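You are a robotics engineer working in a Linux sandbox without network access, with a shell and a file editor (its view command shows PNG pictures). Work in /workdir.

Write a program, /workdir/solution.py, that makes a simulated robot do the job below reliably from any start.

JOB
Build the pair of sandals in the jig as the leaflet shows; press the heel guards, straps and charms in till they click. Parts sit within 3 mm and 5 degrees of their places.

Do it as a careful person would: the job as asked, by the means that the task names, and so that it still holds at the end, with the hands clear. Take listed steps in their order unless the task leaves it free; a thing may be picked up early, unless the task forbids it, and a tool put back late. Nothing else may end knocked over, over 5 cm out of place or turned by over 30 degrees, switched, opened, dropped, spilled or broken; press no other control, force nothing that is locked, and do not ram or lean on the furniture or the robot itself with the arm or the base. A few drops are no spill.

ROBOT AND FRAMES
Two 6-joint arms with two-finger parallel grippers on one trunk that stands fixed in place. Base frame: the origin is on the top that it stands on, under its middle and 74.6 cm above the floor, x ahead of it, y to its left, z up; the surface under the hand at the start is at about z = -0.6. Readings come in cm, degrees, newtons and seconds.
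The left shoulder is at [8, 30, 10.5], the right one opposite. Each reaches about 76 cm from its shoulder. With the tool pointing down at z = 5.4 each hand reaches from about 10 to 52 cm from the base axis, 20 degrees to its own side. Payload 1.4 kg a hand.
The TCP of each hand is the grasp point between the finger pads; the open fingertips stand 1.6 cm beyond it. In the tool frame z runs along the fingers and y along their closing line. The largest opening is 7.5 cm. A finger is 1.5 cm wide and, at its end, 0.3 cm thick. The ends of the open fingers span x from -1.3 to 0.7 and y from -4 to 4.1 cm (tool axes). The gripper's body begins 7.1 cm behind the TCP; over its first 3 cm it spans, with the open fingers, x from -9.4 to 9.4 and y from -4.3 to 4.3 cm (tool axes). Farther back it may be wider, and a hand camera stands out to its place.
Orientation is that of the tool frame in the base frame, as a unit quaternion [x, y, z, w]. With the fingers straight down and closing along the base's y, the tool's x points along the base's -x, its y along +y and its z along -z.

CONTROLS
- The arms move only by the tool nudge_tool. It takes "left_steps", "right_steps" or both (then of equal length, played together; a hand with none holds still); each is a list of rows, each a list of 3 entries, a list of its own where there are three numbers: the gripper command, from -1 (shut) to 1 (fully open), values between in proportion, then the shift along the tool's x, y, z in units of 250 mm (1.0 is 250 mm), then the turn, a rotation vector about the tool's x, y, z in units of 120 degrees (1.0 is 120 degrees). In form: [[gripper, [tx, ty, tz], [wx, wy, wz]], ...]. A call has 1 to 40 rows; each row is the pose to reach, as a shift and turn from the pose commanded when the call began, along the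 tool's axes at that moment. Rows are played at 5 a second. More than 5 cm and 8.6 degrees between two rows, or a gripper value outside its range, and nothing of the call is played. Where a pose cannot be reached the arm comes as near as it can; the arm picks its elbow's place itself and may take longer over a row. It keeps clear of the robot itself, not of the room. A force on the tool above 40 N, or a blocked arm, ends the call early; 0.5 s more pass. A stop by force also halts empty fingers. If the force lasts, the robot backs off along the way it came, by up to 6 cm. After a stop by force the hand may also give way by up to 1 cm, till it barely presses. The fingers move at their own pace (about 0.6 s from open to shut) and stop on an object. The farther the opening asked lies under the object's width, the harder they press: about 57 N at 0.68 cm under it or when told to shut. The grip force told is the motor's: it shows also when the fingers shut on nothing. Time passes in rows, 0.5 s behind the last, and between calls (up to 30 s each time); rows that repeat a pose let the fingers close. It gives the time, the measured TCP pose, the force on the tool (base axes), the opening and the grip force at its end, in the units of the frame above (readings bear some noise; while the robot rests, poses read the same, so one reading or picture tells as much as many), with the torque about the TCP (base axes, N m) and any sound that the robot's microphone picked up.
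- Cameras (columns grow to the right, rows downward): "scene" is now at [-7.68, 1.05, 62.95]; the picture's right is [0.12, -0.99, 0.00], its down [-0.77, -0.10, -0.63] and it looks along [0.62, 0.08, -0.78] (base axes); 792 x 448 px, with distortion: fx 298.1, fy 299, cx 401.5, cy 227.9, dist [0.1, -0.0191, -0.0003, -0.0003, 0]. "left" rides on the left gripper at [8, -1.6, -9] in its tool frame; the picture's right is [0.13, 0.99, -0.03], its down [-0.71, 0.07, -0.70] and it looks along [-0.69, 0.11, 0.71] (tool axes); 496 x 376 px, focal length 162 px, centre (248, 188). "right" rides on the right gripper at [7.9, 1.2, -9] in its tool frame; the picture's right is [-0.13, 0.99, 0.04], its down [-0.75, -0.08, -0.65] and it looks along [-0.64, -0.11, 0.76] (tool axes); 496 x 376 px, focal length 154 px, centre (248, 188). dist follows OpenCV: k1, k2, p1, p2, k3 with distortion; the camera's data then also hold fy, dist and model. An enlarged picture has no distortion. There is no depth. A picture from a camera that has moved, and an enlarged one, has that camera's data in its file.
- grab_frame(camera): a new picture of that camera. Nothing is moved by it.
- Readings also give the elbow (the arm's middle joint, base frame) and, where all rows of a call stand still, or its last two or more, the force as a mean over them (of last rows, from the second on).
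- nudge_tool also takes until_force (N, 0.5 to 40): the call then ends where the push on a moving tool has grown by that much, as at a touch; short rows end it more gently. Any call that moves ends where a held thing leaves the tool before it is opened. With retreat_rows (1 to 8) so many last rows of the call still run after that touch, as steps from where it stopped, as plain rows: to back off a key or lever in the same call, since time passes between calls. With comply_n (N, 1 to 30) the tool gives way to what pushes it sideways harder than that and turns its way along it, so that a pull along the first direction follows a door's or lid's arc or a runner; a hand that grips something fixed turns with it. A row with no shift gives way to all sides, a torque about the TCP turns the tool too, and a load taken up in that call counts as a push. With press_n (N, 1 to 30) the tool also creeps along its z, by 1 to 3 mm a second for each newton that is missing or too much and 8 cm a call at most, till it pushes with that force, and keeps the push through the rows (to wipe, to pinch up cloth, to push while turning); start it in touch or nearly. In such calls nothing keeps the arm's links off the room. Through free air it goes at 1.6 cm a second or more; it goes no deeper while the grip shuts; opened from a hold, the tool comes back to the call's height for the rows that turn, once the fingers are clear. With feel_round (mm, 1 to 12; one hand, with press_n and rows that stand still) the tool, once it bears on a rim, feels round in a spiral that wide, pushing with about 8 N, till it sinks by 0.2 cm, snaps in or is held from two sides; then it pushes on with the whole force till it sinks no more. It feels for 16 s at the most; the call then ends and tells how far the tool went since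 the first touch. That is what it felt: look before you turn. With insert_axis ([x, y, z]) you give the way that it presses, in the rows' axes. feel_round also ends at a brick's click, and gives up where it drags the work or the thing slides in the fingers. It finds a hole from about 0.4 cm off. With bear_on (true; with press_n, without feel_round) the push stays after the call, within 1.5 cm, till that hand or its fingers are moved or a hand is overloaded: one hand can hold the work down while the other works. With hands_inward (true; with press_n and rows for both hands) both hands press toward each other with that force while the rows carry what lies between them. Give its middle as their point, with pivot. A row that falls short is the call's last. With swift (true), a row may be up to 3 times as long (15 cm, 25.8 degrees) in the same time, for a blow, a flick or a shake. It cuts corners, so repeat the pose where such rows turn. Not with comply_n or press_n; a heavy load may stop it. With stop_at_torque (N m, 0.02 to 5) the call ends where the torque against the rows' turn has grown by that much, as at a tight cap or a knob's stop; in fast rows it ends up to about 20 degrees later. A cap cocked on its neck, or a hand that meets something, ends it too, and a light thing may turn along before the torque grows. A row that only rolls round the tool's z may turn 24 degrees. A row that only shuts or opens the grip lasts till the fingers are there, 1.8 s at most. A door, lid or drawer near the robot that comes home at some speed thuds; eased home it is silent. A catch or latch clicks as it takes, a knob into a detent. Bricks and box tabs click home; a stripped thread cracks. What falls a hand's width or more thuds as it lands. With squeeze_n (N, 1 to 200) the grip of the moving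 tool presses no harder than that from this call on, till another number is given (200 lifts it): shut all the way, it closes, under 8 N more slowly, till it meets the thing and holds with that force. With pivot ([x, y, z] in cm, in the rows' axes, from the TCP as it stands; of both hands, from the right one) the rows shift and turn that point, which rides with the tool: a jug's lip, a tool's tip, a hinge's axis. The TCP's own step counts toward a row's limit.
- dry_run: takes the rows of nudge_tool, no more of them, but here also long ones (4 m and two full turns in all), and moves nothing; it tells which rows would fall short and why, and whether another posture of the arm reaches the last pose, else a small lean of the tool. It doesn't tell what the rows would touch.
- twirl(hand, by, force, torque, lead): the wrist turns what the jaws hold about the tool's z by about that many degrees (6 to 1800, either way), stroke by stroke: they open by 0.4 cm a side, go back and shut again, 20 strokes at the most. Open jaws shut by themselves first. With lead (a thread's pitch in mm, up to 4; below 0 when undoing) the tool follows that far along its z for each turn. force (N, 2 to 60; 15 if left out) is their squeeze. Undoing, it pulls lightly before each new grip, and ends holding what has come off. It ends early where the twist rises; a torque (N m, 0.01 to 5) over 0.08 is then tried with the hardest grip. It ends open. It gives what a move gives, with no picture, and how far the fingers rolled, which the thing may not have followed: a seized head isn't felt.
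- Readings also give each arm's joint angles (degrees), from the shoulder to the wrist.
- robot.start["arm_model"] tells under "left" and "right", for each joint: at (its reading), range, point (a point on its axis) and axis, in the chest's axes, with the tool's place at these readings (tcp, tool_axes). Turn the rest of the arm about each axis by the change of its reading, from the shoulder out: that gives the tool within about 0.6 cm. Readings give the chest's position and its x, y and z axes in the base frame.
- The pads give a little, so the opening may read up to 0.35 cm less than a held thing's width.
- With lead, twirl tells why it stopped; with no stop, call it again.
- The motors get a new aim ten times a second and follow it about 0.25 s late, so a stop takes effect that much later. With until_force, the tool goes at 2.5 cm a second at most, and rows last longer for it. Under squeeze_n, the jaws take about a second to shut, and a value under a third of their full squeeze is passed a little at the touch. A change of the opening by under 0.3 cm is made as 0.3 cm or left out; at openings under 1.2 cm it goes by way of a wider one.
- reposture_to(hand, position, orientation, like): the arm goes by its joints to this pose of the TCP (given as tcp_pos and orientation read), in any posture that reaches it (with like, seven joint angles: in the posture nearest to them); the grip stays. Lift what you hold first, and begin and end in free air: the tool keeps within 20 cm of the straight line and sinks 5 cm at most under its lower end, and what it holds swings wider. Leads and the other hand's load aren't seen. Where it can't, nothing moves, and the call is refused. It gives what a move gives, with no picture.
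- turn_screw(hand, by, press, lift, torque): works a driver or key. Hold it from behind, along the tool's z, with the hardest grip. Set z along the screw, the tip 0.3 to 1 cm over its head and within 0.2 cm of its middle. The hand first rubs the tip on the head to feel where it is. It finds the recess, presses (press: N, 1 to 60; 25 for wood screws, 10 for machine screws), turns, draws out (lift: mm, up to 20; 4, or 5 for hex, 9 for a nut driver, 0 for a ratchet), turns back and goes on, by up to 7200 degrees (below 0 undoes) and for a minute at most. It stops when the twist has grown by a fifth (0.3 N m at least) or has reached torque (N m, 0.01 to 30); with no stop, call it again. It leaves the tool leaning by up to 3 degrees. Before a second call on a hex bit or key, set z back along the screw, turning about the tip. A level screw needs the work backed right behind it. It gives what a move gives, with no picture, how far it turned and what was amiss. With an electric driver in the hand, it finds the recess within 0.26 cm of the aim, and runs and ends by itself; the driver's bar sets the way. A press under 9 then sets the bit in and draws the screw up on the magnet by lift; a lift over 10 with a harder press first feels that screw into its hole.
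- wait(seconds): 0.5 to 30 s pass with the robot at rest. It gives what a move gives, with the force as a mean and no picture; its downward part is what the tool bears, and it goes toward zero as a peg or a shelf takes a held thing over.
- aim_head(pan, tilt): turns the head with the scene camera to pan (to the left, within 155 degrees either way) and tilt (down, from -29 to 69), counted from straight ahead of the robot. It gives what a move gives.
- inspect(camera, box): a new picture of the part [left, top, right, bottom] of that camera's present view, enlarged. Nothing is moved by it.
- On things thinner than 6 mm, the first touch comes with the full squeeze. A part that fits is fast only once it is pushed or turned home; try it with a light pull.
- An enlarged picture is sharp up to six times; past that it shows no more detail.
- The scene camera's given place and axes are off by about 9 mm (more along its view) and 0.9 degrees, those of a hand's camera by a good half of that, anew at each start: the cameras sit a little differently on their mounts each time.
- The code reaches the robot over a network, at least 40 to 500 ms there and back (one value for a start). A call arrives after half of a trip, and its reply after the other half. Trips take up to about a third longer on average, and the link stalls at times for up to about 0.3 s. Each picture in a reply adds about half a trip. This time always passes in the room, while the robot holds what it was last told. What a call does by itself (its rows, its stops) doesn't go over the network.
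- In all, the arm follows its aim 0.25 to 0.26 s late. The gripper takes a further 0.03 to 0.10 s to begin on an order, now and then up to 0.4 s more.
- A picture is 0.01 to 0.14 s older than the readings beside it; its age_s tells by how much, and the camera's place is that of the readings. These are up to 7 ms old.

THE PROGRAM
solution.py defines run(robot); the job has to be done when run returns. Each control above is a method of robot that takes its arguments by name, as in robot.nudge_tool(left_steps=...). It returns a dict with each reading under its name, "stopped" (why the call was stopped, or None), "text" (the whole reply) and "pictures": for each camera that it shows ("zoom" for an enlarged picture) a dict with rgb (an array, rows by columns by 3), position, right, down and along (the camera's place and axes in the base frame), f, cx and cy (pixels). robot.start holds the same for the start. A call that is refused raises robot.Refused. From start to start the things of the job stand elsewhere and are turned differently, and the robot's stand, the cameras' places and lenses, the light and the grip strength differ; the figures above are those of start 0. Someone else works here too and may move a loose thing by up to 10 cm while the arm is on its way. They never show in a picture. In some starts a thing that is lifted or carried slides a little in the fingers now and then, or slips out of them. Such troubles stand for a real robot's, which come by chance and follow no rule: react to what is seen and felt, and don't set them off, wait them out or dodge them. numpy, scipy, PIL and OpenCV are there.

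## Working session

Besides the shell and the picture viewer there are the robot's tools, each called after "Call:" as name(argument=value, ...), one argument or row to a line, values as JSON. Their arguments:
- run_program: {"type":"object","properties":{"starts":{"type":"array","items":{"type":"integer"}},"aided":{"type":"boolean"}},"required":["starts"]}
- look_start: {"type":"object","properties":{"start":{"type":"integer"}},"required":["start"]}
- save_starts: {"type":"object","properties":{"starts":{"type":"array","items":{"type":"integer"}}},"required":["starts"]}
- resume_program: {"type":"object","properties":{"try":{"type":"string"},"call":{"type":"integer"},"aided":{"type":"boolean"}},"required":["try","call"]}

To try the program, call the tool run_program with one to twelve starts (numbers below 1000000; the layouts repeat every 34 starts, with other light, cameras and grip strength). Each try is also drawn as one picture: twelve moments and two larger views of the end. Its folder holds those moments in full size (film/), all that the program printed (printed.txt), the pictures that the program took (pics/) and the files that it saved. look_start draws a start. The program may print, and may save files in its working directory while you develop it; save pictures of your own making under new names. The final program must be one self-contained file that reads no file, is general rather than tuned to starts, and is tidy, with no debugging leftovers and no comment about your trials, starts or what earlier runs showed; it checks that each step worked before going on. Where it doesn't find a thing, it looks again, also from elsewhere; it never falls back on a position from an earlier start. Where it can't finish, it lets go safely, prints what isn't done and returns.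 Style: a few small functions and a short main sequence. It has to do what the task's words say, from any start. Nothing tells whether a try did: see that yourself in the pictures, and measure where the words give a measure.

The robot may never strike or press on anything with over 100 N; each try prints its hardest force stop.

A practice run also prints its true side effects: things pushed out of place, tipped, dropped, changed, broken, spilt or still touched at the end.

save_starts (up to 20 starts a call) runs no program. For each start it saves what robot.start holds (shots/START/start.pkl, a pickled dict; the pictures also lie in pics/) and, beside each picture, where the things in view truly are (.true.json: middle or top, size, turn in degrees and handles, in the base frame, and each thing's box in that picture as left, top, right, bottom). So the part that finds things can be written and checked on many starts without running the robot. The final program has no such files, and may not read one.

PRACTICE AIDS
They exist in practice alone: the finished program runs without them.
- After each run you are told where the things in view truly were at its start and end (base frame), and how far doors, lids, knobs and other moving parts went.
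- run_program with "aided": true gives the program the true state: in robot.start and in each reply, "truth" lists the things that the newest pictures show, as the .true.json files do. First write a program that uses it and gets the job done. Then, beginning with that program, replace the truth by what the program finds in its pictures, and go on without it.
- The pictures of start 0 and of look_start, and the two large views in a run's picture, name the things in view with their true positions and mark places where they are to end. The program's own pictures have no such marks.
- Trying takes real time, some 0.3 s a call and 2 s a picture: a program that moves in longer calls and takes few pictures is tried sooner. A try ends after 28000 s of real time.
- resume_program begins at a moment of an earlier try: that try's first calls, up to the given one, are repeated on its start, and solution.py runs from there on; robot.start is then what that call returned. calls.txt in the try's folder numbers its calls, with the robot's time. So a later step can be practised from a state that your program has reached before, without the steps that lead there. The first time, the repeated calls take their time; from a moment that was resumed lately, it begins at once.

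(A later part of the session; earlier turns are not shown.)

View /workdir/v/a.png

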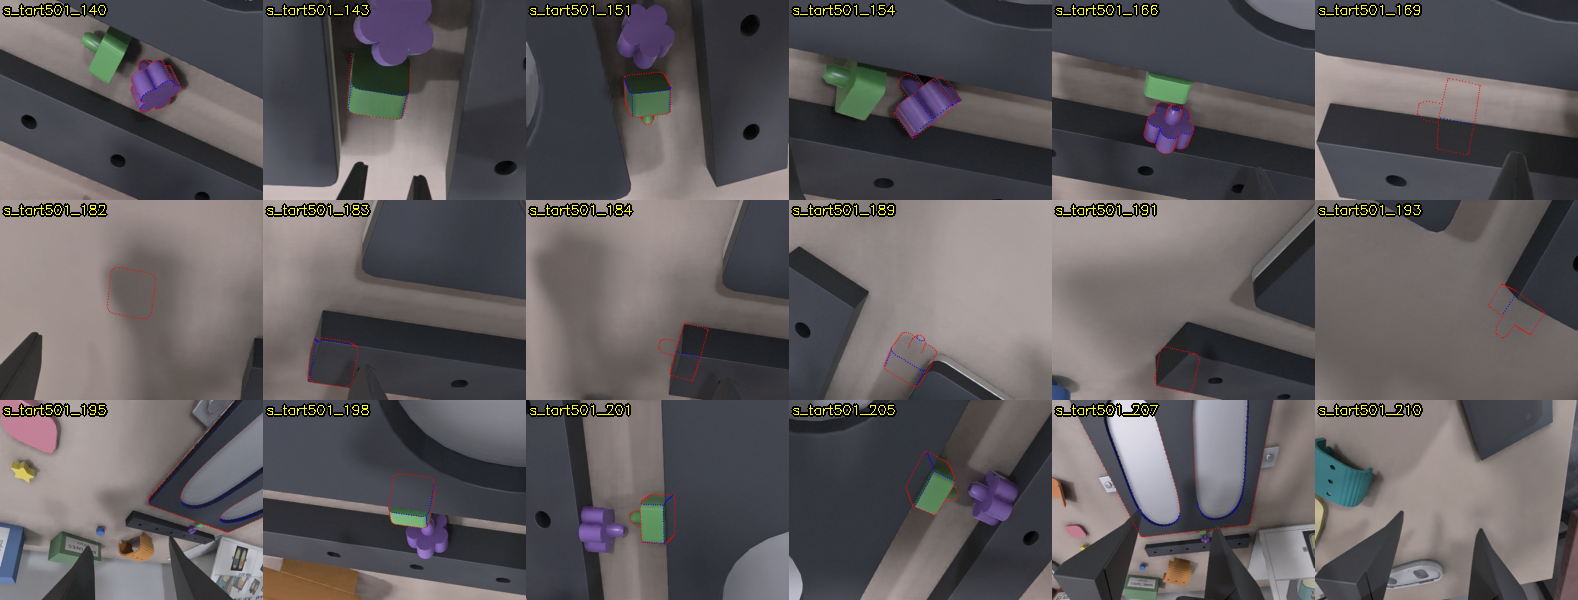

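```bash
cd /workdir; cat src/3_*.py; sed -n '/^class Part/,$p' src/2_*.py
```

```text
# ------------------------------------------------------------------ fitting shapes to pictures

def camera_pose(picture):
    u, _, v = np.linalg.svd(np.array([picture['right'], picture['down'], picture['along']], float).T)
    return pose(picture['position'], u @ v)


class View:
    """A picture with the pose of its camera, and how light grey looks to that camera."""

    def __init__(self, picture, T, white=np.full(3, 150.)):
        self.rgb, self.T, self.white, self.blurs = picture['rgb'], T, white, {}
        self.focal = np.array([picture['f'], picture.get('fy') or picture['f']])
        self.centre = np.array([picture['cx'], picture['cy']]) - .5
        self.lens = np.zeros(2) if picture.get('dist') is None else picture['dist'][:2]
        self.size = np.array(self.rgb.shape[1::-1])

    def pixels(self, seen):
        """Pixels of points that are given in the camera's frame."""
        ray = seen[..., :2] / np.maximum(seen[..., 2:], 1e-3)
        if any(self.lens):
            r2 = np.minimum((ray * ray).sum(-1, keepdims=True), 3)
            ray = ray * (1 + self.lens[0] * r2 + self.lens[1] * r2 * r2)
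        return ray * self.focal + self.centre

    def project(self, points):
        return self.pixels(move(inv(self.T), points))

    def shows(self, pixels, border=0):
        return ((pixels >= border) & (pixels <= self.size - 1 - border)).all(-1)

    def cropped(self, point, size):
        left, top, right, bottom = zoom_box(self, point, size, 20)
        part = copy.copy(self)
        part.rgb, part.centre, part.blurs = self.rgb[top:bottom, left:right], self.centre - (left, top), {}
        part.size = np.array(part.rgb.shape[1::-1])
        return part

    def blurred(self, scale):
        if scale not in self.blurs:
            self.blurs[scale] = cv2.GaussianBlur(self.rgb.astype('f'), (0, 0), .7 * scale)
        return self.blurs[scale]


def zoom_box(view, point, size, least):
    """The pixels that hold the ball of this size around the point."""
    seen = move(inv(view.T), point)
    half = np.maximum(least, view.focal[0] * size / 2 * np.hypot(seen[:2], seen[2]) / max(seen[2], 3) ** 2)
    half = np.minimum(half, view.size / 2)
    middle = np.clip(view.project(point), half, view.size - half)
    return np.r_[middle - half, middle + half].round().astype(int).tolist()


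def hidden(points, triangles):
    """Which points lie behind the back faces among the triangles, seen from the origin."""
    volume = np.linalg.det(triangles)
    triangles, volume = triangles[volume > 1e-9], volume[volume > 1e-9].astype('f')
    a, b, c = (points.astype('f') @ np.cross(triangles[:, i - 1], triangles[:, i]).T.astype('f') for i in range(3))
    nearer = (1 - .04 / norm(points, axis=1)).astype('f')[:, None]
    return ((a >= 0) & (b >= 0) & (c >= 0) & ((a + b + c) * nearer > volume)).any(1)


Edges = namedtuple('Edges', 'index pixels normals outline weight')


def edges(mesh, T, view, blockers=None):
    """The edge samples in sight; on the outline, their normals point outward."""
    C = inv(view.T) @ T
    sight = unit(inv(C)[:3, 3] - mesh.points)
    front1, front2 = (mesh.face1 * sight).sum(1), (mesh.face2 * sight).sum(1)
    outline = (front1 * front2 < 0) & mesh.convex
    crease = mesh.sharp & (front1 > .05) & (front2 > .05)
    seen = move(C, mesh.points)
    pixels = view.pixels(seen)
    i = np.flatnonzero((outline | crease) & (mesh.weight > 0) & (seen[:, 2] > 2) & view.shows(pixels, 3))
    triangles = move(C, mesh.tri)
    if blockers is not None:
        triangles = np.r_[triangles, move(inv(view.T), blockers)]
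    i = i[~hidden(seen[i], triangles)]
    along = view.pixels(seen[i] + .01 * mesh.along[i] @ C[:3, :3].T) - pixels[i]
    length = np.minimum(1, 100 * norm(along, axis=1) * seen[i, 2] / view.focal[0])
    normals = unit(along)[:, ::-1] * (-1, 1) * np.where(front1[i] > 0, 1, -1)[:, None]
    return Edges(i, pixels[i], normals, outline[i], length * mesh.weight[i])


def scan(view, found, scale):
    """Offsets (pixels) and strengths of the picture's edges across each sample."""
    steps = np.arange(-9, 10) * scale
    across, along = found.normals[:, None, None], found.normals[:, None, None, ::-1] * (1, -1)
    grid = found.pixels[:, None, None] + across * steps[:, None, None] + along * scale * np.linspace([-3], [3], 5)
    colours = cv2.remap(view.blurred(scale), grid.astype('f').reshape(len(grid), -1, 2), None, cv2.INTER_LINEAR,
                        borderMode=cv2.BORDER_REPLICATE).reshape(len(grid), -1, 5, 3).mean(2)
    change = colours[:, 2:] - colours[:, :-2]
    contrast = np.sqrt((change.mean(2) ** 2 + 3 * change.var(2)) / (colours[:, 1:-1].mean(2) + 15))
    a, b, c = contrast[:, :-2], contrast[:, 1:-1], contrast[:, 2:]
    peak = (b > a) & (b >= c)
    offsets = steps[2:-2] + scale * peak * (c - a) / np.maximum(2 * (2 * b - a - c), 1e-6)
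    return offsets, peak * b * b / (b * b + .08 + .3 / scale ** 2)


def match_edges(mesh, T, view, found, offsets, strengths, width):
    """For each sample: how its pixel follows the pose, the miss to its likeliest edge, and that edge's worth."""
    points = move(T, mesh.points[found.index])
    seen = move(inv(view.T), points)
    pixels, normals = view.pixels(seen), found.normals
    misses = offsets - ((pixels - found.pixels) * normals).sum(1)[:, None]
    worths = strengths * np.exp(-.5 * (misses / width) ** 2)
    best = np.arange(len(points)), worths.argmax(1)
    slope = np.c_[normals * view.focal, -(normals * (pixels - view.centre)).sum(1)] / seen[:, 2:] @ view.T[:3, :3].T
    slopes = np.c_[slope, np.radians(np.cross(points - T[:3, 3], slope))]
    return np.c_[slopes, misses[best], worths[best], found.weight]


def fit(mesh, guess, views, spread, blockers=None, scales=(4, 2, 1, 1), axes=np.eye(3), start=None):
    """The pose near the guess at which the shape's edges lie on those in the views, and the share that do."""
    T = guess if start is None else start
    prior = np.kron(np.eye(2), axes.T) / np.array(spread)[:, None]
    prior = prior.T @ prior
    for scale in scales:
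        scans = [(view, edges(mesh, T, view, blockers)) for view in views]
        scans = [(view, found, *scan(view, found, scale)) for view, found in scans if len(found.index) > 5]
        if not scans:
            return T, 0.
        for width in scale * np.array([3, 2.2, 1.6, 1.2, .9, .7]):
            rows = np.vstack([match_edges(mesh, T, *s, width) for s in scans])
            slopes, (miss, worth, weight) = rows[:, :6], rows[:, 6:].T
            trusted = slopes.T * weight * worth / (worth + .15) / (4 * width * width)
            T = nudged(T, np.linalg.solve(prior + trusted @ slopes, trusted @ miss - prior @ gap(guess, T)))
    return T, weight @ worth / weight.sum()


def support(mesh, T, view, blockers, scale):
    """The length of a shape's edges that the view shows, less some of that which it should show but does not."""
    found = edges(mesh, T, view, blockers)
    if not len(found.index):
        return 0.
    *_, worth, weight = match_edges(mesh, T, view, found, *scan(view, found, scale), 1.2 * scale).T
    return mesh.step * weight @ (worth - .4)


def edge_field(image):
    """Each pixel's edge strength (0 to 1) and the doubled angle of its gradient, as a complex number."""
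    image = image.astype('f')
    grey = image.mean(2, keepdims=True)
    image = grey + 1.7 * (image - grey)
    slope = (cv2.Sobel(image, -1, 1, 0) + 1j * cv2.Sobel(image, -1, 0, 1)) / 4
    field = (slope * slope).mean(2) / (grey[..., 0] + 15)
    return field / (abs(field) + 1)


# Hue (degrees), its tolerance and the range of saturation, after white balance
COLOURS = {'blue': (-153, 20, .3, 9), 'pink': (-15, 16, .25, .8), 'cream': (53, 14, .27, .62),
           'orange': (32, 13, .5, 9), 'teal': (178, 18, .3, 9), 'yellow': (53, 12, .58, 9),
           'green': (105, 28, .3, 9), 'red': (4, 19, .5, 9), 'purple': (-88, 25, .22, 9),
           'white': (0, 999, -1, .09), 'dark': (0, 999, -1, .25)}


def chroma(balanced):
    """Colour as a complex number: its angle is the hue, its length the saturation."""
    red, green, blue = np.moveaxis(np.log(balanced + .03), -1, 0)
    return red - (green + blue) / 2 + .866j * (green - blue)


def tint(balanced, colour):
    """How much each pixel looks like this colour, from 0 to 1."""
    hue, tolerance, least, most = COLOURS[colour]
    c = chroma(balanced)
    off = np.degrees(np.angle(c * np.exp(-1j * np.radians(hue)).astype('F')))
    inside = np.minimum(abs(c) - least, most - abs(c)) / .1 + .5
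    level = balanced.max(-1)
    bright = {'white': level - .45, 'dark': np.minimum(.62 - level, 9 * level)}.get(colour, level - .08) / .15
    return (np.exp(-(off / tolerance) ** 4) * inside.clip(0, 1) * bright.clip(0, 1)).astype('f')


def evidence(image, white, colour, border):
    """Maps of how well an outline (16 directions) or a crease (8) would lie on each pixel."""
    image = cv2.GaussianBlur(image.astype('f'), (0, 0), .6)
    field, shade = edge_field(image), tint(image / white.astype('f'), colour)
    ways = np.exp(2j * np.pi * np.arange(16) / 16).astype('F')
    creases = [abs(field) * ((field / (abs(field) + 1e-6) / way ** 2).real.clip(0, 1)) ** 2 for way in ways[:8]]
    outlines = []
    for k, way in enumerate(ways):
        inside, outside = (ndimage.shift(shade, (step * way.imag, step * way.real), order=1) for step in (1.8, -1.8))
        colour_ends = np.maximum(inside * (1 - outside), .6 * (colour == 'white') * creases[k % 8])
        outlines.append(creases[k % 8] + colour_ends - .6)
    maps = [cv2.GaussianBlur(m.astype('f'), (0, 0), .8) for m in outlines + [.6 * (c - .2) for c in creases]]
    return np.pad(maps, ((0, 0), (border, border), (border, border)))


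def search(mesh, poses, view, reach, colour, blockers=None, detail=50):
    """Slides each pose across the view, by up to `reach` cm, to where it matches best: scores and poses."""
    depth = move(inv(view.T), move(poses[0], mesh.middle))[2]
    scale = min(1., detail * depth / (mesh.size * view.focal[0]))
    per_cm = scale * view.focal[0] / depth
    r = int(reach * per_cm) + 1
    small = cv2.resize(view.rgb, None, fx=scale, fy=scale, interpolation=cv2.INTER_AREA)
    maps = evidence(small, view.white, colour, r + 1)
    windows = np.lib.stride_tricks.sliding_window_view(maps, (2 * r + 1,) * 2, (1, 2))
    scores, slid = [], []
    for T in poses:
        found = edges(mesh, T, view, blockers)
        x, y = ((found.pixels + .5) * scale + .5).round().astype(int).T
        way = np.round(np.arctan2(*found.normals.T[::-1]) * 8 / np.pi).astype(int)
        rays = np.c_[(found.pixels + 2 * found.normals / scale - view.centre) / view.focal, np.ones(len(x))]
        rim = found.outline & ~hidden(999 * rays, move(inv(view.T) @ T, mesh.tri))
        total = np.tensordot(found.weight.astype('f'), windows[np.where(rim, way % 16, 16 + way % 8), y, x], 1)
        dy, dx = np.unravel_index(total.argmax(), total.shape)
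        scores.append(total.max() * mesh.step / (3 * mesh.size))
        slid.append(pose(view.T[:3, :2] @ (dx - r, dy - r) / per_cm) @ T)
    return np.array(scores), np.array(slid)


def shows_colour(part, T, view):
    """Whether the view shows the part's colour where the part would be."""
    inside = move(T, .7 * part.mesh.tri.mean(1) + .3 * part.mesh.centre_of_mass)
    x, y = view.project(inside).round().clip(0, view.size - 1).astype(int).T
    colours = view.rgb[y, x] / view.white
    return np.median(abs(chroma(colours))) < .35 if part.colour == 'white' else tint(colours, part.colour).mean() > .15


def best_pose(part, poses, view, reach, spread, tries=4, blockers=None):
    """The best fit among the poses that match best when slid across the view: its score, pose and share of edges."""
    scores, slid = search(part.mesh, poses, view, reach, part.colour, blockers)
    pixel = part.mesh.size * view.focal[0] / norm(slid[0, :3, 3] - view.T[:3, 3]) / 50
    scales = np.maximum(1, np.array([1.5, 1, .6, .3]) * pixel)
    fits = [fit(part.mesh, slid[i], [view], spread, blockers, scales) for i in np.argsort(-scores)[:tries]]
    fitted = np.array([T for T, _ in fits])
    scores = (search(part.mesh, fitted, view, 0, part.colour, blockers)[0] + [share for _, share in fits]) / 2
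    scores *= [part.kind != 'charm' or shows_colour(part, T, view) for T in fitted]
    return scores.max(), *fits[scores.argmax()]
class Part:
    """A thing on the table. Its place is `seat` in the frame of its `host`, which it enters by `entry` cm."""

    def __init__(self, name, kind, mesh, colour, symmetry=folds(1), host=None, seat=None, entry=0., outlines=None):
        self.name, self.kind, self.mesh, self.colour, self.symmetry = name, kind, mesh, colour, symmetry
        self.host, self.seat, self.entry, self.outlines = host, seat, entry, outlines
        self.rests = stable_rests(mesh, symmetry) if kind in ('guard', 'strap', 'charm') else [np.array([0, 0, -1.])]
        self.rests += [np.array([0, -1., 0])] * (kind == 'rack')
        self.T, self.presses, self.misses = None, 0, 0
        self.last_places, self.wrong_places, self.hints, self.searches, self.sights = [], [], [], [], []
        self.failed_holds, self.made_way = [], []
        self.placed = self.clicked = self.confirmed = self.seen_closely = self.carried = self.turned_over = False

    @property
    def middle(self):
        return move(self.T, self.mesh.middle)

    @property
    def seats(self):
        """Its place as it may be turned there, all looking alike."""
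        return self.host.T @ self.seat @ self.symmetry

    @property
    def outline(self):
        """The ground that it covers."""
        return cv2.convexHull(move(self.T, self.mesh.hull)[:, :2].astype('f'))[:, 0]

    def distance_to(self, points):
        """From the ground that it covers to the nearest of the points; below 0 for one inside."""
        outline = self.outline
        return -max(cv2.pointPolygonTest(outline, (float(p[0]), float(p[1])), True) for p in points)

    def may_be_at(self, point):
        """False where it was looked for in vain, and for a white part at the jig's bolts, which look much like it."""
        return all(norm((point - at)[:2]) > 1.5
                   for at in self.wrong_places + list(BOLTS) * (self.colour == 'white' and not self.carried))

    def follow_hint(self, least):
        """Supposes that it lies where something looked most like it."""
        score, spot = max((hint for hint in self.hints if self.may_be_at(hint[1])), key=lambda hint: hint[0],
                          default=(0, None))
        if score > least and self.mesh.size < 5:
            self.T = self.poses_at(spot + (0, 0, .6), 360)[0]

    def lose(self):
        (self.last_places if self.confirmed else self.wrong_places).append(self.middle * (1, 1, 0))
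        self.last_places = self.last_places or self.wrong_places[:1]
        self.wrong_places = [] if self.confirmed else self.wrong_places
        self.T, self.confirmed, self.seen_closely = None, False, False

    def look_alike(self, T, like):
        """Of the poses that look the same as T, the one that is turned least from `like`."""
        return T @ self.symmetry[norm(angles(inv(like) @ T @ self.symmetry), axis=1).argmin()]

    def poses_at(self, point, step, rests=None):
        """All the ways it may lie with its middle at the point."""
        return pose(point) @ orientations(rests or self.rests, self.symmetry, step) @ pose(-self.mesh.middle)


def make_parts():
    """The rack, and the parts in the order of the leaflet."""
    jig = Part('jig', 'jig', JIG, 'dark')
    jig.T, jig.placed = np.eye(4), True
    feet = [('left', mirror, -5, 'orange', [('cloud', 'white', 1), ('ball', 'blue', 24), ('star', 'yellow', 5)]),
            ('right', np.array, 5, 'teal', [('diamond', 'green', 4), ('heart', 'red', 1), ('flower', 'purple', 5)])]
    cushions = ('round', ROUND, 'blue', 24, ROUND_AT), ('square', SQUARE, 'pink', 2, SQUARE_AT)
    either_end = np.array([np.eye(4), lift(GUARD_HEIGHT) @ turn('y', 180)])
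    either_face = np.array([np.eye(4), lift(CUSHION_HEIGHT) @ turn('y', 180)])
    parts = []
    for foot, flip, x, colour, charms in feet:
        sole = Part(foot + ' sole', 'sole', sole_mesh(flip), 'white', folds(1),
                    jig, pose((x, 0, POCKET_FLOOR + SOLE_HEIGHT)), .6, [flip(SOLE), flip(RECESS)])
        footbed = Part(foot + ' footbed', 'footbed', footbed_mesh(flip, LETTERS[foot]), 'cream', folds(1),
                       sole, lift(-RECESS_DEPTH), RECESS_DEPTH, [flip(BED)])
        guard = Part(colour + ' heel guard', 'guard', guard_mesh(), colour, either_end,
                     sole, pose((0, -5.63, -1.26)), 1.26)
        strap = Part(colour + ' strap', 'strap', strap_mesh(), colour, folds(1), sole, pose((0, 2.98, -1.24)), 1.24)
        parts += [sole, footbed, guard, strap]
        for name, outline, shade, count, at in cushions:
            mesh, symmetry = Mesh([prism(outline, 0, CUSHION_HEIGHT)], .12), folds(count)[:, None] @ either_face
            parts.append(Part('%s %s cushion' % (foot, name), 'cushion', mesh, shade, symmetry.reshape(-1, 4, 4),
                              sole, pose((*at, .05 - WELL_DEPTH)), .75))
        for y, (name, shade, count) in zip((-1.9, 0, 1.9), charms):
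            parts.append(Part('%s %s charm' % (shade, name), 'charm', charm_mesh(CHARMS[name]), shade, folds(count),
                              strap, pose((0, y, STRAP_HEIGHT)) @ turn('z', ALLOWANCES.get(name, 0)), PEG))
    parts.sort(key=lambda part: ('sole', 'cushion', 'footbed', 'guard', 'strap', 'charm').index(part.kind))
    return Part('rack', 'rack', rack_mesh(), 'dark', folds(2)), parts
```

```bash
cd /workdir; cat src/5_*.py; cat src/1z*
```

```text
# ------------------------------------------------------------------ maps of the table

TABLE = np.array([(-60, -43), (60, 37)])  # its corners; walls stand at its left and far edges


class Chart:
    """A regular grid over part of the table; rows run along y."""

    def __init__(self, low, high, step):
        self.low, self.step = np.asarray(low, float), step
        self.shape = tuple(np.round((np.asarray(high) - low) / step).astype(int)[::-1] + 1)

    def cells(self, points):
        return (np.asarray(points)[..., :2] - self.low) / self.step

    def points(self, height=0.):
        y, x = np.indices(self.shape, 'f')
        return np.dstack([x * self.step + self.low[0], y * self.step + self.low[1], np.full_like(x, height)])

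    def lookup(self, image, points):
        x, y = np.moveaxis(np.nan_to_num(self.cells(points)).round().astype(int), -1, 0)
        return image[y.clip(0, self.shape[0] - 1), x.clip(0, self.shape[1] - 1)]

    def paint(self, image, outline, value):
        cv2.fillPoly(image, [np.round(self.cells(outline) * 16).astype('int32')], float(value), shift=4)


def stitch(tiles, focal=1200):
    """One large picture from enlarged ones that share their camera."""
    corners = np.array([(np.array([(0, 0), t['rgb'].shape[1::-1]]) - (t['cx'], t['cy'])) * focal / t['f']
                        for t in tiles])
    low = corners.min((0, 1))
    size = (corners.max((0, 1)) - low).astype(int).tolist()
    rgb = np.zeros((*size[::-1], 3), 'uint8')
    for tile, (first, _) in zip(tiles, corners):
        zoom = focal / tile['f']
        cv2.warpAffine(tile['rgb'], np.c_[zoom * np.eye(2), first - low + (zoom - 1) / 2], size, rgb,
                       borderMode=cv2.BORDER_TRANSPARENT)
    return dict(tiles[0], rgb=rgb, f=focal, cx=-low[0], cy=-low[1])


def from_above(view, chart, height):
    """What the view shows on the level plane at this height, and where it shows anything."""
    pixels = view.project(chart.points(height)).astype('f')
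    image = cv2.remap(view.rgb, pixels, None, cv2.INTER_LINEAR)
    return image.astype('f'), view.shows(pixels) & image.any(-1)


def match_outlines(view, chart, height, outlines, turns):
    """For each cell: how well level outlines at this height, centred there, lie on edges, and at which turn."""
    image, shown = from_above(view, chart, height)
    field = edge_field(cv2.GaussianBlur(image, (0, 0), .6)) * ndimage.binary_erosion(shown, iterations=3)
    shape = [fft.next_fast_len(n + int(16 / chart.step)) for n in chart.shape]
    spectrum = fft.fft2(ndimage.gaussian_filter(field, .8).astype('F'), shape)
    corners = [o @ (1, 1j) for o in outlines]
    sides = [(a, b - a, int(abs(b - a) / chart.step * 2) + 1) for c in corners for a, b in zip(c, np.roll(c, -1))]
    samples = np.concatenate([a + span * (np.arange(n) + .5) / n for a, span, n in sides]) / chart.step
    normals = np.concatenate([np.full(n, -span ** 2 / abs(span) / n) for _, span, n in sides])
    best, best_turn = np.full(chart.shape, -1, 'f'), np.zeros(chart.shape, 'f')
    for angle in turns:
        way, template = np.exp(1j * np.radians(angle)), np.zeros(shape, 'F')
        at = samples * way
        np.add.at(template, (at.imag.round().astype(int), at.real.round().astype(int)),
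                  normals * way ** 2 / abs(normals).sum())
        score = fft.ifft2(spectrum * fft.fft2(template).conj()).real[:chart.shape[0], :chart.shape[1]]
        best_turn[score > best] = angle
        best = np.maximum(best, score)
    return best, best_turn


def peaks(chart, height, score, turns, count, apart):
    """The best matches that lie this far apart, as (score, pose)."""
    score, found = score.copy(), []
    for _ in range(count):
        y, x = np.unravel_index(score.argmax(), score.shape)
        found.append((score[y, x],
                      pose((*(chart.low + chart.step * np.array([x, y])), height)) @ turn('z', turns[y, x])))
        cv2.circle(score, (int(x), int(y)), int(apart / chart.step), -1, -1)
    return found


def find_jig(view):
    """The jig's pose in the frame that the view's camera is given in."""
    chart = Chart((10, -50), (66, 50), .35)
    fits = match_outlines(view, chart, .5, [PLATE, *POCKETS], np.arange(-150, -29, 3))
    score, T = peaks(chart, .5 - JIG_TOP, *fits, 1, 1)[0]
    return T, score


PLAN = Chart(*TABLE, .16)


def silhouette(view, points, height=.6):
    """Mask, on the plan of the table at this height, of what these points' hull hides in the view."""
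    eye = view.T[:3, 3]
    flat = eye + (points - eye) * (eye[2] - height) / np.maximum(eye[2] - points[:, 2:], 1)
    mask = np.zeros(PLAN.shape, 'uint8')
    PLAN.paint(mask, cv2.convexHull(flat[:, :2].astype('f'))[:, 0], 1)
    return cv2.dilate(mask, np.ones((5, 5), 'uint8')) > 0


def not_table(balanced, shown):
    """Mask of the plan's cells that do not have the table's colour."""
    soft = cv2.GaussianBlur(balanced, (0, 0), 1.2)
    colour, level = chroma(soft), soft.mean(-1)
    sample = shown & (abs(colour) > .07) & (level > .5)
    if not sample.any():
        return sample
    usual = np.median(colour.real[sample]) + 1j * np.median(colour.imag[sample])
    plain = (abs(colour - usual) < .05 + .2 * abs(usual)) & (level > .4 * np.median(level[sample]))
    return ndimage.binary_opening(shown & ~plain, iterations=2)


def thick_parts(mask, radius):
    """The portion of a mask on the plan that discs of this radius can cover."""
    core = ndimage.distance_transform_edt(mask) * PLAN.step > radius
    return ndimage.distance_transform_edt(~core) * PLAN.step < radius + .5 if core.any() else core


def likely_spots(part, balanced, allowed):
    """Points on the plan where a patch of the part's size and colour shows."""
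    shade, sigma = tint(balanced, part.colour), part.mesh.size / 5 / PLAN.step
    if part.colour == 'white':
        field = edge_field(150 * cv2.GaussianBlur(balanced, (0, 0), .6)) * allowed
        busy = ndimage.gaussian_filter(abs(field), sigma) - abs(ndimage.gaussian_filter(field, sigma))
        likeness = 3 * busy * cv2.GaussianBlur(shade * allowed, (0, 0), sigma / 2)
    else:
        surroundings = cv2.blur(shade, (int(7 * sigma),) * 2) * (part.kind != 'rack')
        likeness = cv2.GaussianBlur(shade * allowed, (0, 0), sigma) - .8 * surroundings
    spots = peaks(PLAN, .6, likeness, 0 * likeness, 8, part.mesh.size / 2)
    return [T[:3, 3] for score, T in spots if score > max(.05, .3 * spots[0][0])]


def outline_poses(part, view, allowed):
    """For each good match of a long flat part's outline: both ways round that it may lie."""
    top, bottom = part.mesh.hull[:, 2].max(), part.mesh.hull[:, 2].min()
    chart = Chart(*TABLE, .3)
    score, turns = match_outlines(view, chart, top - bottom, part.outlines, np.arange(0, 360, 5))
    spots = peaks(chart, -bottom, score * PLAN.lookup(allowed, chart.points()), turns, 6, 5)
    return [T @ turn('z', [-2, 0, 2, 178, 180, 182]) for _, T in spots]


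def lowered(mesh, T, eye, support):
    """The pose, slid along the line of sight till the shape rests on the support's height."""
    sight = unit(move(T, mesh.middle) - eye)
    steps = np.arange(-6, 6, .02)[:, None] * sight
    clearance = move(T, mesh.hull)[:, 2].min() + steps[:, 2] - Room.chart.lookup(support, move(T, mesh.middle) + steps)
    return pose(steps[np.argmax(clearance <= 0)]) @ T if clearance.min() <= 0 else T


def matches(part, view, pose_sets, support, reach):
    """Score and pose of the best fit from each set of poses."""
    def plausible(T):
        middle = move(T, part.mesh.middle)
        return view.shows(view.project(middle)) and part.may_be_at(middle)
    found = []
    for poses in pose_sets:
        if plausible(poses[0]):
            close = view.cropped(move(poses[0], part.mesh.middle), 1.7 * part.mesh.size + 1)
            poses = np.array([lowered(part.mesh, T, view.T[:3, 3], support) for T in poses])
            raised = move(poses[0], part.mesh.hull)[:, 2].min() > .5
            spread = (.5, .5, .5, 8, 8, 10) if raised and part.outlines else (.5, .5, .1, 2, 2, 10)
            found.append(best_pose(part, poses, close, reach, spread, 2))
    return [(score, T) for score, T, _ in found if score > .24 and plausible(T)]


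def best_assignment(group, options, least):
    """One pose or None for each of these like parts, no two in the same place."""
    def worth(choice):
        places = [move(T, part.mesh.middle) for part, (_, T) in zip(group, choice) if T is not None]
        apart = all(norm(a - b) > 2.5 for a, b in itertools.combinations(places, 2))
        return sum(score for score, _ in choice) * apart
    return [T for _, T in max(itertools.product(*(found + [(least, None)] for found in options)), key=worth)]


def find_parts(view, wanted, known, ground, covered, least=.4, region=True):
    """Looks for the wanted parts, the large ones first. Returns the mask of other things on the table."""
    image, shown = from_above(view, PLAN, .6)
    balanced, heights, known = image / view.white.astype('f'), ground.copy(), list(known)
    shapes = [silhouette(view, move(thing.T, thing.mesh.hull)) for thing in known]
    foreign = not_table(balanced, shown) & ~covered
    for thing in known:
        stamp(heights, thing.mesh, thing.T)

    def kin(part):
        return -round(part.mesh.size), part.kind, part.colour

    def clutter():
        return ndimage.binary_fill_holes(foreign & ~np.any(shapes, 0))
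    for _, group in itertools.groupby(sorted(wanted, key=kin), kin):
        group = list(group)
        part = group[0]
        allowed = shown & region & ~thick_parts(clutter(), 2.4 if part.mesh.size < 5 else 6)
        allowed &= ~np.any([shape & (thing.colour == part.colour) for thing, shape in zip(known, shapes)], 0)
        options = [[] for _ in group]
        if part.outlines:
            sets, allowed = outline_poses(part, view, allowed & ~shapes[0]), allowed & shapes[0]
            options = [matches(one, view, sets, 0 * heights, .5) for one in group]
        if not part.outlines or any(one.carried for one in group):
            spots = likely_spots(part, balanced, allowed & ~(covered & (part.colour in ('white', 'dark'))))
            sets, support = [part.poses_at(spot, 8 + 30 / part.mesh.size)
                             for spot in spots], heights * (part.kind != 'rack')
            options = [found + matches(one, view, sets, support, .3 * part.mesh.size)
                       for one, found in zip(group, options)]
        log('options', part.name, [[round(float(s), 2) for s, _ in o] for o in options])  # DEV
        for one, found, T in zip(group, options, best_assignment(group, options, least)):
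            one.T, one.seen_closely = T, False
            one.hints += [(score, move(other, one.mesh.middle) * (1, 1, 0)) for score, other in found]
            if T is not None:
                known.append(one)
                shapes.append(silhouette(view, move(T, one.mesh.hull)))
                stamp(heights, one.mesh, T)
    fringe = ndimage.distance_transform_edt(~covered) * PLAN.step < 2.2
    return clutter() & ~fringe, fringe | ~shown


def clutter_heights(clutter, unseen):
    """Guesses the height of unknown things from their breadth. Tall ones stand at the back, where the leaflet leans."""
    inner = np.pad(clutter[6:-6, 6:-6], 6)
    labels, count = ndimage.label(ndimage.binary_opening(inner, iterations=3))
    to_rim = ndimage.distance_transform_edt(labels)
    radii = PLAN.step * np.array([0, *ndimage.maximum(to_rim, labels, np.arange(count) + 1)])
    areas, y = (np.bincount(labels.ravel()) * PLAN.step ** 2 * (radii > 0))[labels], PLAN.points()[..., 1]
    leaflet, tall = (areas > 400) & (y > 10), (radii[labels] > 2.2) & (y > 10)
    # A box may have the table's colour
    partly_seen = ndimage.binary_dilation((areas > 5) & (y > 24) & ~tall, iterations=12)
    heights = np.where(tall | partly_seen, 10, np.minimum(1.5 * radii, 3.9)[labels])
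    depth = PLAN.step * np.maximum.accumulate(leaflet).cumsum(0)
    if leaflet.any():  # its foot is straight, also where a part hides it
        usual = np.median(depth[:, depth[-1] > 0], axis=1, keepdims=True)
        depth = np.maximum(depth, usual * (depth[-1] > max(usual[-1, 0] - 8, 0)))
    hidden_back = np.interp(y, (17.7, 33), (9, 36), left=0) * unseen
    return PLAN.lookup(np.maximum(np.where(depth > 0, 1 + 1.95 * depth, heights), hidden_back).astype('f'),
                       Room.chart.points())
NOTE, LAST, COUNT = [''], [None, None], [0, 0, 0.]  # DEV
def log(*a):  # DEV
    np.set_printoptions(precision=2, suppress=True, linewidth=250)  # DEV
    with open('log.txt', 'a') as f: print('%d %.0fs' % (COUNT[1], COUNT[2]), *[round(float(x), 2) if isinstance(x, (float, np.floating)) else x for x in a], file=f)  # DEV
def snap(view, thing, T, blockers=None, squash=None):  # DEV
    import pickle, os  # DEV
    os.makedirs('snaps', exist_ok=True); COUNT[0] += 1; v = copy.copy(view); v.blurs = {}; v.rgb = cv2.imencode('.png', view.rgb)[1]  # DEV
    pickle.dump(dict(view=v, name=thing.name, guess=thing.T, squash=squash, T=T, blockers=None if blockers is None else blockers.astype('f'), tool=LAST[1].tool, width=LAST[1].width, truth=LAST[0].get('truth')), open('snaps/%04d.pkl' % COUNT[1], 'wb'))  # DEV
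def snap_plan(bench, view):  # DEV
    import pickle  # DEV
    im = np.ascontiguousarray(np.clip(from_above(view, PLAN, .6)[0] / view.white * 170, 0, 255).astype('uint8')[..., ::-1]); u = Room.chart.lookup(bench.clutter, PLAN.points())  # DEV
    im[u > 0] = im[u > 0] * .6 + np.where(u[u > 0, None] > 8, (0, 60, 100), (100, 0, 100))  # DEV
    for p in bench.things(): cv2.polylines(im, [PLAN.cells(p.outline).round().astype('int32')], 1, (255, 255, 0))  # DEV
    cv2.imwrite('plan%04d.png' % COUNT[1], im[::-1]); v = copy.copy(view); v.blurs = {}; v.rgb = cv2.imencode('.jpg', view.rgb, [1, 97])[1]  # DEV
    pickle.dump(dict(view=v, q=[a.q for a in bench.arms], stand=bench.stand, T={p.name: p.T for p in bench.things()}), open('plan%04d.pkl' % COUNT[1], 'wb'))  # DEV
```

```bash
cd /workdir; export OPENBLAS_NUM_THREADS=1; cat t81.py | head -40; cat src/6_*.py
```

```text
"""t81.py layout idx : best margins per constraint"""
import sys
args=[int(a) for a in sys.argv[1:]];sys.argv=sys.argv[:1]
from kin import *
def spares(arm,q,room,opening):
    other, T, links = arm.other, arm.place(q), bones(arm, q)
    hand, other_hand = (move(place, [(-3.8, 0, -6.1), (4, 0, -10)]) for place in (T, other.place(other.home)))
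    other_arm = np.vstack([bones(other, other.home), other_hand])
    wrist = move(inv(arm.base), links[..., -1:, :])[..., 0, :2]
    return np.array([arm.leeway(q) - 2.3, norm(wrist, axis=-1) - 5.5, room.headroom(room.vast, links[..., 1:, :]) - 4,
             distance(links, other_arm) - 11.5, distance(links, move(arm.stand, TRUNK_BALLS[:, :3])) - 8.5,
             distance(move(T, BODY_CORNERS), other_arm[2:]) - 6.5, distance(hand, other_hand) - 16.5, self_gap(arm, q, opening) +.7])-.7
N='lee wrist vast links trunk hand ohand self fing body'.split()
def why(b,p,g,tag=''):
    room=b.room(p)
    for a in b.arms:
        T=p.T@g.pose;q=a.joints(np.array([T,lift(HANDLING[p.kind].rise)@T]));ok=(a.leeway(q).min(0)>-5)&(T[:,2,2]<-.3)
        ok&=room.headroom(room.wide,move(T,BODY_CORNERS))>-3
        k=np.flatnonzero(ok)[:4000]
        if not len(k):print(tag,a.side,'no ik');continue
        T,q=T[k],q[:,k]
        s=np.vstack([spares(a,q,room,g.opening[k]).min(1),(room.headroom(room.fine,move(T,finger_points(g.opening[k])))-.04)*5,(room.headroom(room.wide,move(T,BODY))-.24)*2])
        for i in np.argsort(-s.clip(None,0).sum(0))[:1]:
            print(tag,a.side,len(k),'lean %.0f side %.2f w%.1f'%(180-tilt(T[i]),T[i,2,1],g.width[k[i]]),q[0,i].round(),{n:round(float(v),1) for n,v in zip(N,s[:,i]) if v<0})
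if __name__=='__main__':
  for n,i in zip(args[::2],args[1::2]):
    b=bench(n);p=b.parts[i];print(n,p.name,heading(p.T))
    for a in b.arms:park(a,b.room())
    for o in b.parts:
        if o is not p:o.T=None
    for roll in (0,-16,16) if len(p.rests)>1 else (0,):why(b,p,grasps_of(p,END_PINCHES.get(p.kind,[]),roll),roll)


# ------------------------------------------------------------------ keeping clear

def box(low, high, step):
    """Points on a box's faces."""
    sides = [np.linspace(a, b, int((b - a) / step) + 2) for a, b in zip(low, high)]
    grid = np.stack(np.meshgrid(*sides), -1).reshape(-1, 3)
    return grid[((grid == low) | (grid == high)).any(1)]


BODY = np.vstack([box((-9.4, -4.6, -11), (1.5, 4.6, -7.1), 1.6), box((1.5, -3.3, -11), (9.6, 3.3, -7.3), 1.6),
                  box((-8.5, -4, -20), (0, 4, -11), 3)])
BODY_CORNERS = np.vstack([box((-9.4, -4.6, -11), (9.6, 4.6, -7.1), 6), box((-8.5, -4, -20), (0, 4, -19), 9)])
# The right hand as the balls that the robot keeps clear of itself: place, radius, and shift in y for each cm of opening
FINGER_BALLS = np.array([(-.8, 3.1, -7.8, 2.6, 0), (-.5, 0, 0, 2.6, .5), (-.3, 1.4, -5.9, 2.9, .5),
                         (-7.7, 1.1, -6.1, 3.4, .5)])
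HAND_BALLS = np.vstack([(8.4, 1.9, -10.8, 2.9, 0), (-5.8, 0, -9.3, 5.8, 0),
                        FINGER_BALLS, FINGER_BALLS * (1, -1, 1, 1, -1)])
FOOT_BALLS = np.array([(0, y, z, 3) for y in np.linspace(-7.1, 7.1, 7) for z in (-9, -6)])
UPPER_ARM_BALLS = np.array([(0, 0, z, 3.2 if z else 3.6) for z in range(0, 27, 3)])
TRUNK_BALLS = np.vstack([(-1.2, 0, 2.6, 5.2), np.linspace((0, 0, 6, 1.4), (-7, 0, 60, 1.4), 19)])
BASE_PLATE = rounded(8.6, 21.7, .2)


def bones(arm, q):
    """Points along the arm's links, from the shoulder to the hand."""
    frames = arm.base @ chain(q)
    local = {1: [(0, 0, 0), (0, 0, 9), (0, 0, 18)], 2: [(0, 0, 0), (-6, 0, 3), (-6, 0, 10), (-6, 0, 17)],
             3: [(0, 0, 0), (-4.5, 0, 6)], 5: [(0, 0, 0)]}
    return np.concatenate([move(frames[..., j, :, :], points) for j, points in local.items()], -2)


class Room:
    """The height of all that stands on the table, widened for fingers, hands and links."""
    chart = Chart((-72, -60), (72, 48), .2)

    def __init__(self, heights):
        self.fine = cv2.dilate(heights, cv2.getStructuringElement(cv2.MORPH_CROSS, (3, 3)))
        self.wide, *self.berths = (cv2.dilate(heights, cv2.getStructuringElement(cv2.MORPH_ELLIPSE, (n, n)))
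                                   for n in (9, 13, 17, 23))
        self.vast = cv2.dilate(heights, np.ones((51, 51), 'uint8'))

    def headroom(self, heights, points):
        return (points[..., 2] - self.chart.lookup(heights, points)).min(-1)

    def crowding(self, points):
        """How closely the points pass the side of a tall thing, from 0 to 3."""
        return sum((self.chart.lookup(berth, points) > np.maximum(points[..., 2], 8)).any(-1) for berth in self.berths)

    def cover(self, eye, point):
        """How much is hidden from the eye: 0 for nothing, 1 for what is beside the point, 2 for the point itself."""
        ray = point + unit(eye - point)[..., None, :] * np.arange(1.5, 12, .4)[:, None]
        return sum(self.headroom(heights, ray) <= 0 for heights in (self.fine, self.wide))


def stamp(heights, mesh, T):
    """Raises the height map by a shape."""
    triangles = move(T, mesh.tri)
    triangles = triangles[np.cross(triangles[:, 1] - triangles[:, 0], triangles[:, 2] - triangles[:, 0])[:, 2] > 1e-5]
    low = np.maximum(Room.chart.cells(triangles.min((0, 1))).astype(int) - 1, 0)
    area = heights[low[1]:low[1] + int(5 * mesh.size) + 4, low[0]:low[0] + int(5 * mesh.size) + 4]
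    layer, tops = np.zeros_like(area), triangles[..., 2].max(1)
    for k in np.argsort(tops) if area.size else []:
        Room.chart.paint(layer, triangles[k, :, :2] - low * Room.chart.step, tops[k])
    for floor in mesh.floors:
        Room.chart.paint(layer, move(T, floor)[:, :2] - low * Room.chart.step, move(T, floor)[:, 2].max())
    np.maximum(area, layer, out=area)


def bare_table(stand):
    """Height map of the walls, the jig with its bolts and the arms' base plates."""
    x, y, _ = np.moveaxis(Room.chart.points(), -1, 0)
    heights = np.where((x < TABLE[0, 0] - 4) | (y > TABLE[1, 1]), 99, 0).astype('f')
    for outline, height in [(PLATE, JIG_TOP), *((pocket, POCKET_FLOOR) for pocket in POCKETS)]:
        Room.chart.paint(heights, outline, height)
    for side, bolt in zip((-1, 1), BOLTS):
        Room.chart.paint(heights, circle(.6, 12, bolt[:2]), .65)
        Room.chart.paint(heights, move(stand, ring(BASE_PLATE + (6, 30 * side), 0)), 1.3)
    Room.chart.paint(heights, move(stand, ring(circle(6), 0)), 3)
    return heights


def distance(a, b):
    """The least distance between two sets of points."""
    return norm(a[..., None, :] - b[..., None, :, :], axis=-1).min((-1, -2))


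def self_gap(arm, q, opening):
    """How far the hand keeps from the trunk and from both arms' feet and upper arms, as the robot reckons it."""
    read, other = q - arm.terms[2], arm.other
    centres = HAND_BALLS[:, :3] + np.multiply.outer(opening, HAND_BALLS[:, 4:] * (0, 1, 0))
    hand = move(arm.place(read), centres * (1, -1 if arm.side == 'left' else 1, 1))
    pieces = [(arm.base, FOOT_BALLS, 0), (arm.base @ chain(read)[..., 1, :, :], UPPER_ARM_BALLS, 0),
              (arm.stand, TRUNK_BALLS, .3), (other.base, FOOT_BALLS, .8),
              (other.base @ chain(other.home)[1], UPPER_ARM_BALLS, .8)]
    gaps = [norm(hand[..., None, :] - move(T, balls[:, :3])[..., None, :, :], axis=-1) - balls[:, 3] - doubt
            for T, balls, doubt in pieces]
    return (np.concatenate(gaps, -1).min(-1) - HAND_BALLS[:, 3]).min(-1)


def arm_is_clear(arm, q, room, margin=.7):
    """Whether the links clear the room and the trunk, and the arm clears the other arm."""
    other, T, links = arm.other, arm.place(q), bones(arm, q)
    hand, other_hand = (move(place, [(-3.8, 0, -6.1), (4, 0, -10)]) for place in (T, other.place(other.home)))
    other_arm = np.vstack([bones(other, other.home), other_hand])
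    wrist = move(inv(arm.base), links[..., -1:, :])[..., 0, :2]
    spare = [arm.leeway(q) - 1, norm(wrist, axis=-1) - 5.5, room.headroom(room.vast, links[..., 1:, :]) - 4,
             distance(links, other_arm) - 11.5, distance(links, move(arm.stand, TRUNK_BALLS[:, :3])) - 8.5,
             distance(move(T, BODY_CORNERS), other_arm[2:]) - 6.5, distance(hand, other_hand) - 16.5]
    return np.min(spare + [abs(q - barred).max(-1) - 6 for barred in arm.barred], 0) > margin


def joint_path(postures, stride):
    """Postures from the first through all others, so spaced that the tool moves at most `stride` cm between them."""
    path = [postures[:1]]
    for a, b in zip(postures, postures[1:]):
        T = forward(np.linspace(a, b, 21))
        fastest = max(norm(gap(T[:-1], T[1:]).reshape(-1, 2, 3) / [[1], [1.8]], axis=2).max(), abs(b - a).max() / 50)
        path.append(np.linspace(a, b, int(np.ceil(20 * fastest / stride)) + 1)[1:])
    return np.vstack(path)


def detours(start, goal):
    """Postures by which a route might lead, the shortest ways first."""
    def vias(q):
        tucked = [np.array([q[0], *middle, 0, q[5]]) for middle in ((-10, 110, 75), (-15, 85, 80))]
        higher = [via for via in (inverse(lift(height) @ forward(q)) for height in (3.5, 2, 1)) if leeway(via) > 1.5]
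        raised = [q - (0, back, 0, 0, 0, 0) for back in (0, 5, 10, 16, 24)] + higher[:1]
        return [[via] for via in raised + tucked] + [[q - (0, 6, 0, 0, 0, 0), via] for via in tucked]
    ways = [np.array([start, *a, *b[::-1], goal]) for a in vias(start) for b in vias(goal)]
    yield from sorted(ways, key=lambda way: norm(np.diff(way, axis=0) * (1, 1, .8, .5, .4, .3), axis=1).sum())
    for _ in range(150):
        yield np.array([start, *(np.array([start, goal]) + RANDOM.normal((0, -10, 0, -5, 0, 0), 14, (2, 6))), goal])


def plan_route(arm, goal, room, load=np.zeros((0, 3))):
    """A joint path on which the hand and its load gain height quickly and pass well over everything."""
    opening = max(arm.width, arm.opening)
    points = np.vstack([BODY, finger_points(opening)[::3], load])
    least_gap = min(1, *self_gap(arm, np.array([arm.q, goal]), opening)) - .25
    ways = list(detours(arm.q, goal)) if arm.leeway(goal) > 0 else []
    for (height, slope), way in itertools.product(((2.5, 1.2), (2.5, .4), (1.4, .4)), ways):
        path = joint_path(way, 1.2)
        T = arm.place(path)
        climb = slope * np.r_[0, norm(np.diff(T[:, :2, 3], axis=0), axis=1).cumsum()]
        free = room.headroom(room.wide, move(T, points))
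        needed = np.minimum(height, np.minimum(free[0] + climb, free[-1] + climb[-1] - climb))
        clear = arm_is_clear(arm, path, room, 0) & (self_gap(arm, path, opening) > least_gap)
        crowding = room.crowding(move(T, points)) * (height > 2)
        gets_clear = clear[:8].any() and clear[clear.argmax():].all()
        if gets_clear and (free > needed - .3).all() and crowding.max() <= crowding[[0, -1]].max():
            return way
    raise Trouble('no clear way for the %s arm' % arm.side)


def travel(arm, goal, room, load=np.zeros((0, 3))):
    """Follows a clear route to the posture; slowly where it passes tall things, as a fast arm cuts corners."""
    way = plan_route(arm, goal, room, load)
    passed = move(arm.place(joint_path(way, 3)),
                  np.vstack([BODY_CORNERS, finger_points(max(arm.width, arm.opening))[::9]]))
    tight = (Room.chart.lookup(room.vast, passed) > np.maximum(passed[..., 2], 8)).any()
    path = joint_path(np.vstack([arm.command, arm.commands(way[1:])]), 1.5 if tight else 3.2 if len(load) else 4.3)
    arm.play(np.vstack([path[1:], path[-1:]]))
    log('  travelled', tight, norm(gap(arm.place(goal), arm.tool)[:3])) if tight or norm(gap(arm.place(goal), arm.tool)[:3]) > 1.5 else 0  # DEV
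    if norm(gap(arm.place(goal), arm.tool)[:3]) > 2.5:
        arm.barred.append(goal)
        arm.synchronise()
        raise Trouble('the %s arm is held up' % arm.side)


def park(arm, room, swing=50, bow=-30):
    """Raises the arm out of the other one's way, swung outward and bowed forward by about these angles."""
    wanted = swing if arm.side == 'left' else -swing, bow
    for turned, shoulder in sorted(itertools.product(range(-60, 61, 10), range(-30, 21, 10)),
                                   key=lambda way: abs(np.subtract(way, wanted)) @ (3, 1)):
        q = np.array([turned, shoulder, 55 - .8 * shoulder, 75, 0, 0])
        hand = move(arm.place(q), np.vstack([BODY, (0, 0, TIP)]))
        if arm_is_clear(arm, q, room) and room.headroom(room.wide, hand) > 2:
            arm.home = q
            return travel(arm, q, room) if abs(arm.q - q).max() > 5 else None
    raise Trouble('no room to park the %s arm' % arm.side)


def natural(arm, point, lean, twist):
    """Tool orientations at a point: leaning outward from the arm's base, and twisted about the tool's axis."""
    radial = point - arm.base[:3, 3]
    return turn('z', np.degrees(np.arctan2(radial[1], radial[0]))) @ turn('y', 180. - lean) @ turn('z', twist)


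def viewpoints(arm, point, size, room):
    """Postures from which the hand's camera sees the point well, with their costs."""
    spots = np.array([(1.5, 0, 7), (3, 0, 10), (-3, 0, 9), (-6, 0, 14)]) * (1, 1, 1 + size / 50)
    choices = itertools.product((0, -45, 45), range(-30, 46, 15), range(-90, 91, 30), range(4))
    aside, lean, twist, spot = np.transpose(list(choices))
    R = turn('z', aside) @ natural(arm, point, lean, twist)
    T = pose(point - (R[:, :3, :3] @ spots[spot, :, None])[..., 0], R)
    q = arm.joints(T)
    good = arm.leeway(q) > 3
    T, q, cost = T[good], q[good], (abs(aside) / 15 + np.maximum(lean, -3 * lean) / 20 + abs(twist) / 90 + spot)[good]
    hand = move(T, np.vstack([BODY, finger_points(WIDEST)]))
    good = arm_is_clear(arm, q, room) & (room.headroom(room.wide, hand) > 1.5) & (self_gap(arm, q, WIDEST) > 1)
    eye = (T @ arm.mount)[:, :3, 3]
    past_shoulder = distance(np.linspace(eye, point, 12, axis=1), bones(arm, q)[:, :1])
    cost = cost + 3 * room.crowding(hand) + 2.5 * room.cover(eye, point) + 2 * (8 - past_shoulder).clip(0)
    return q[good], cost[good]
```

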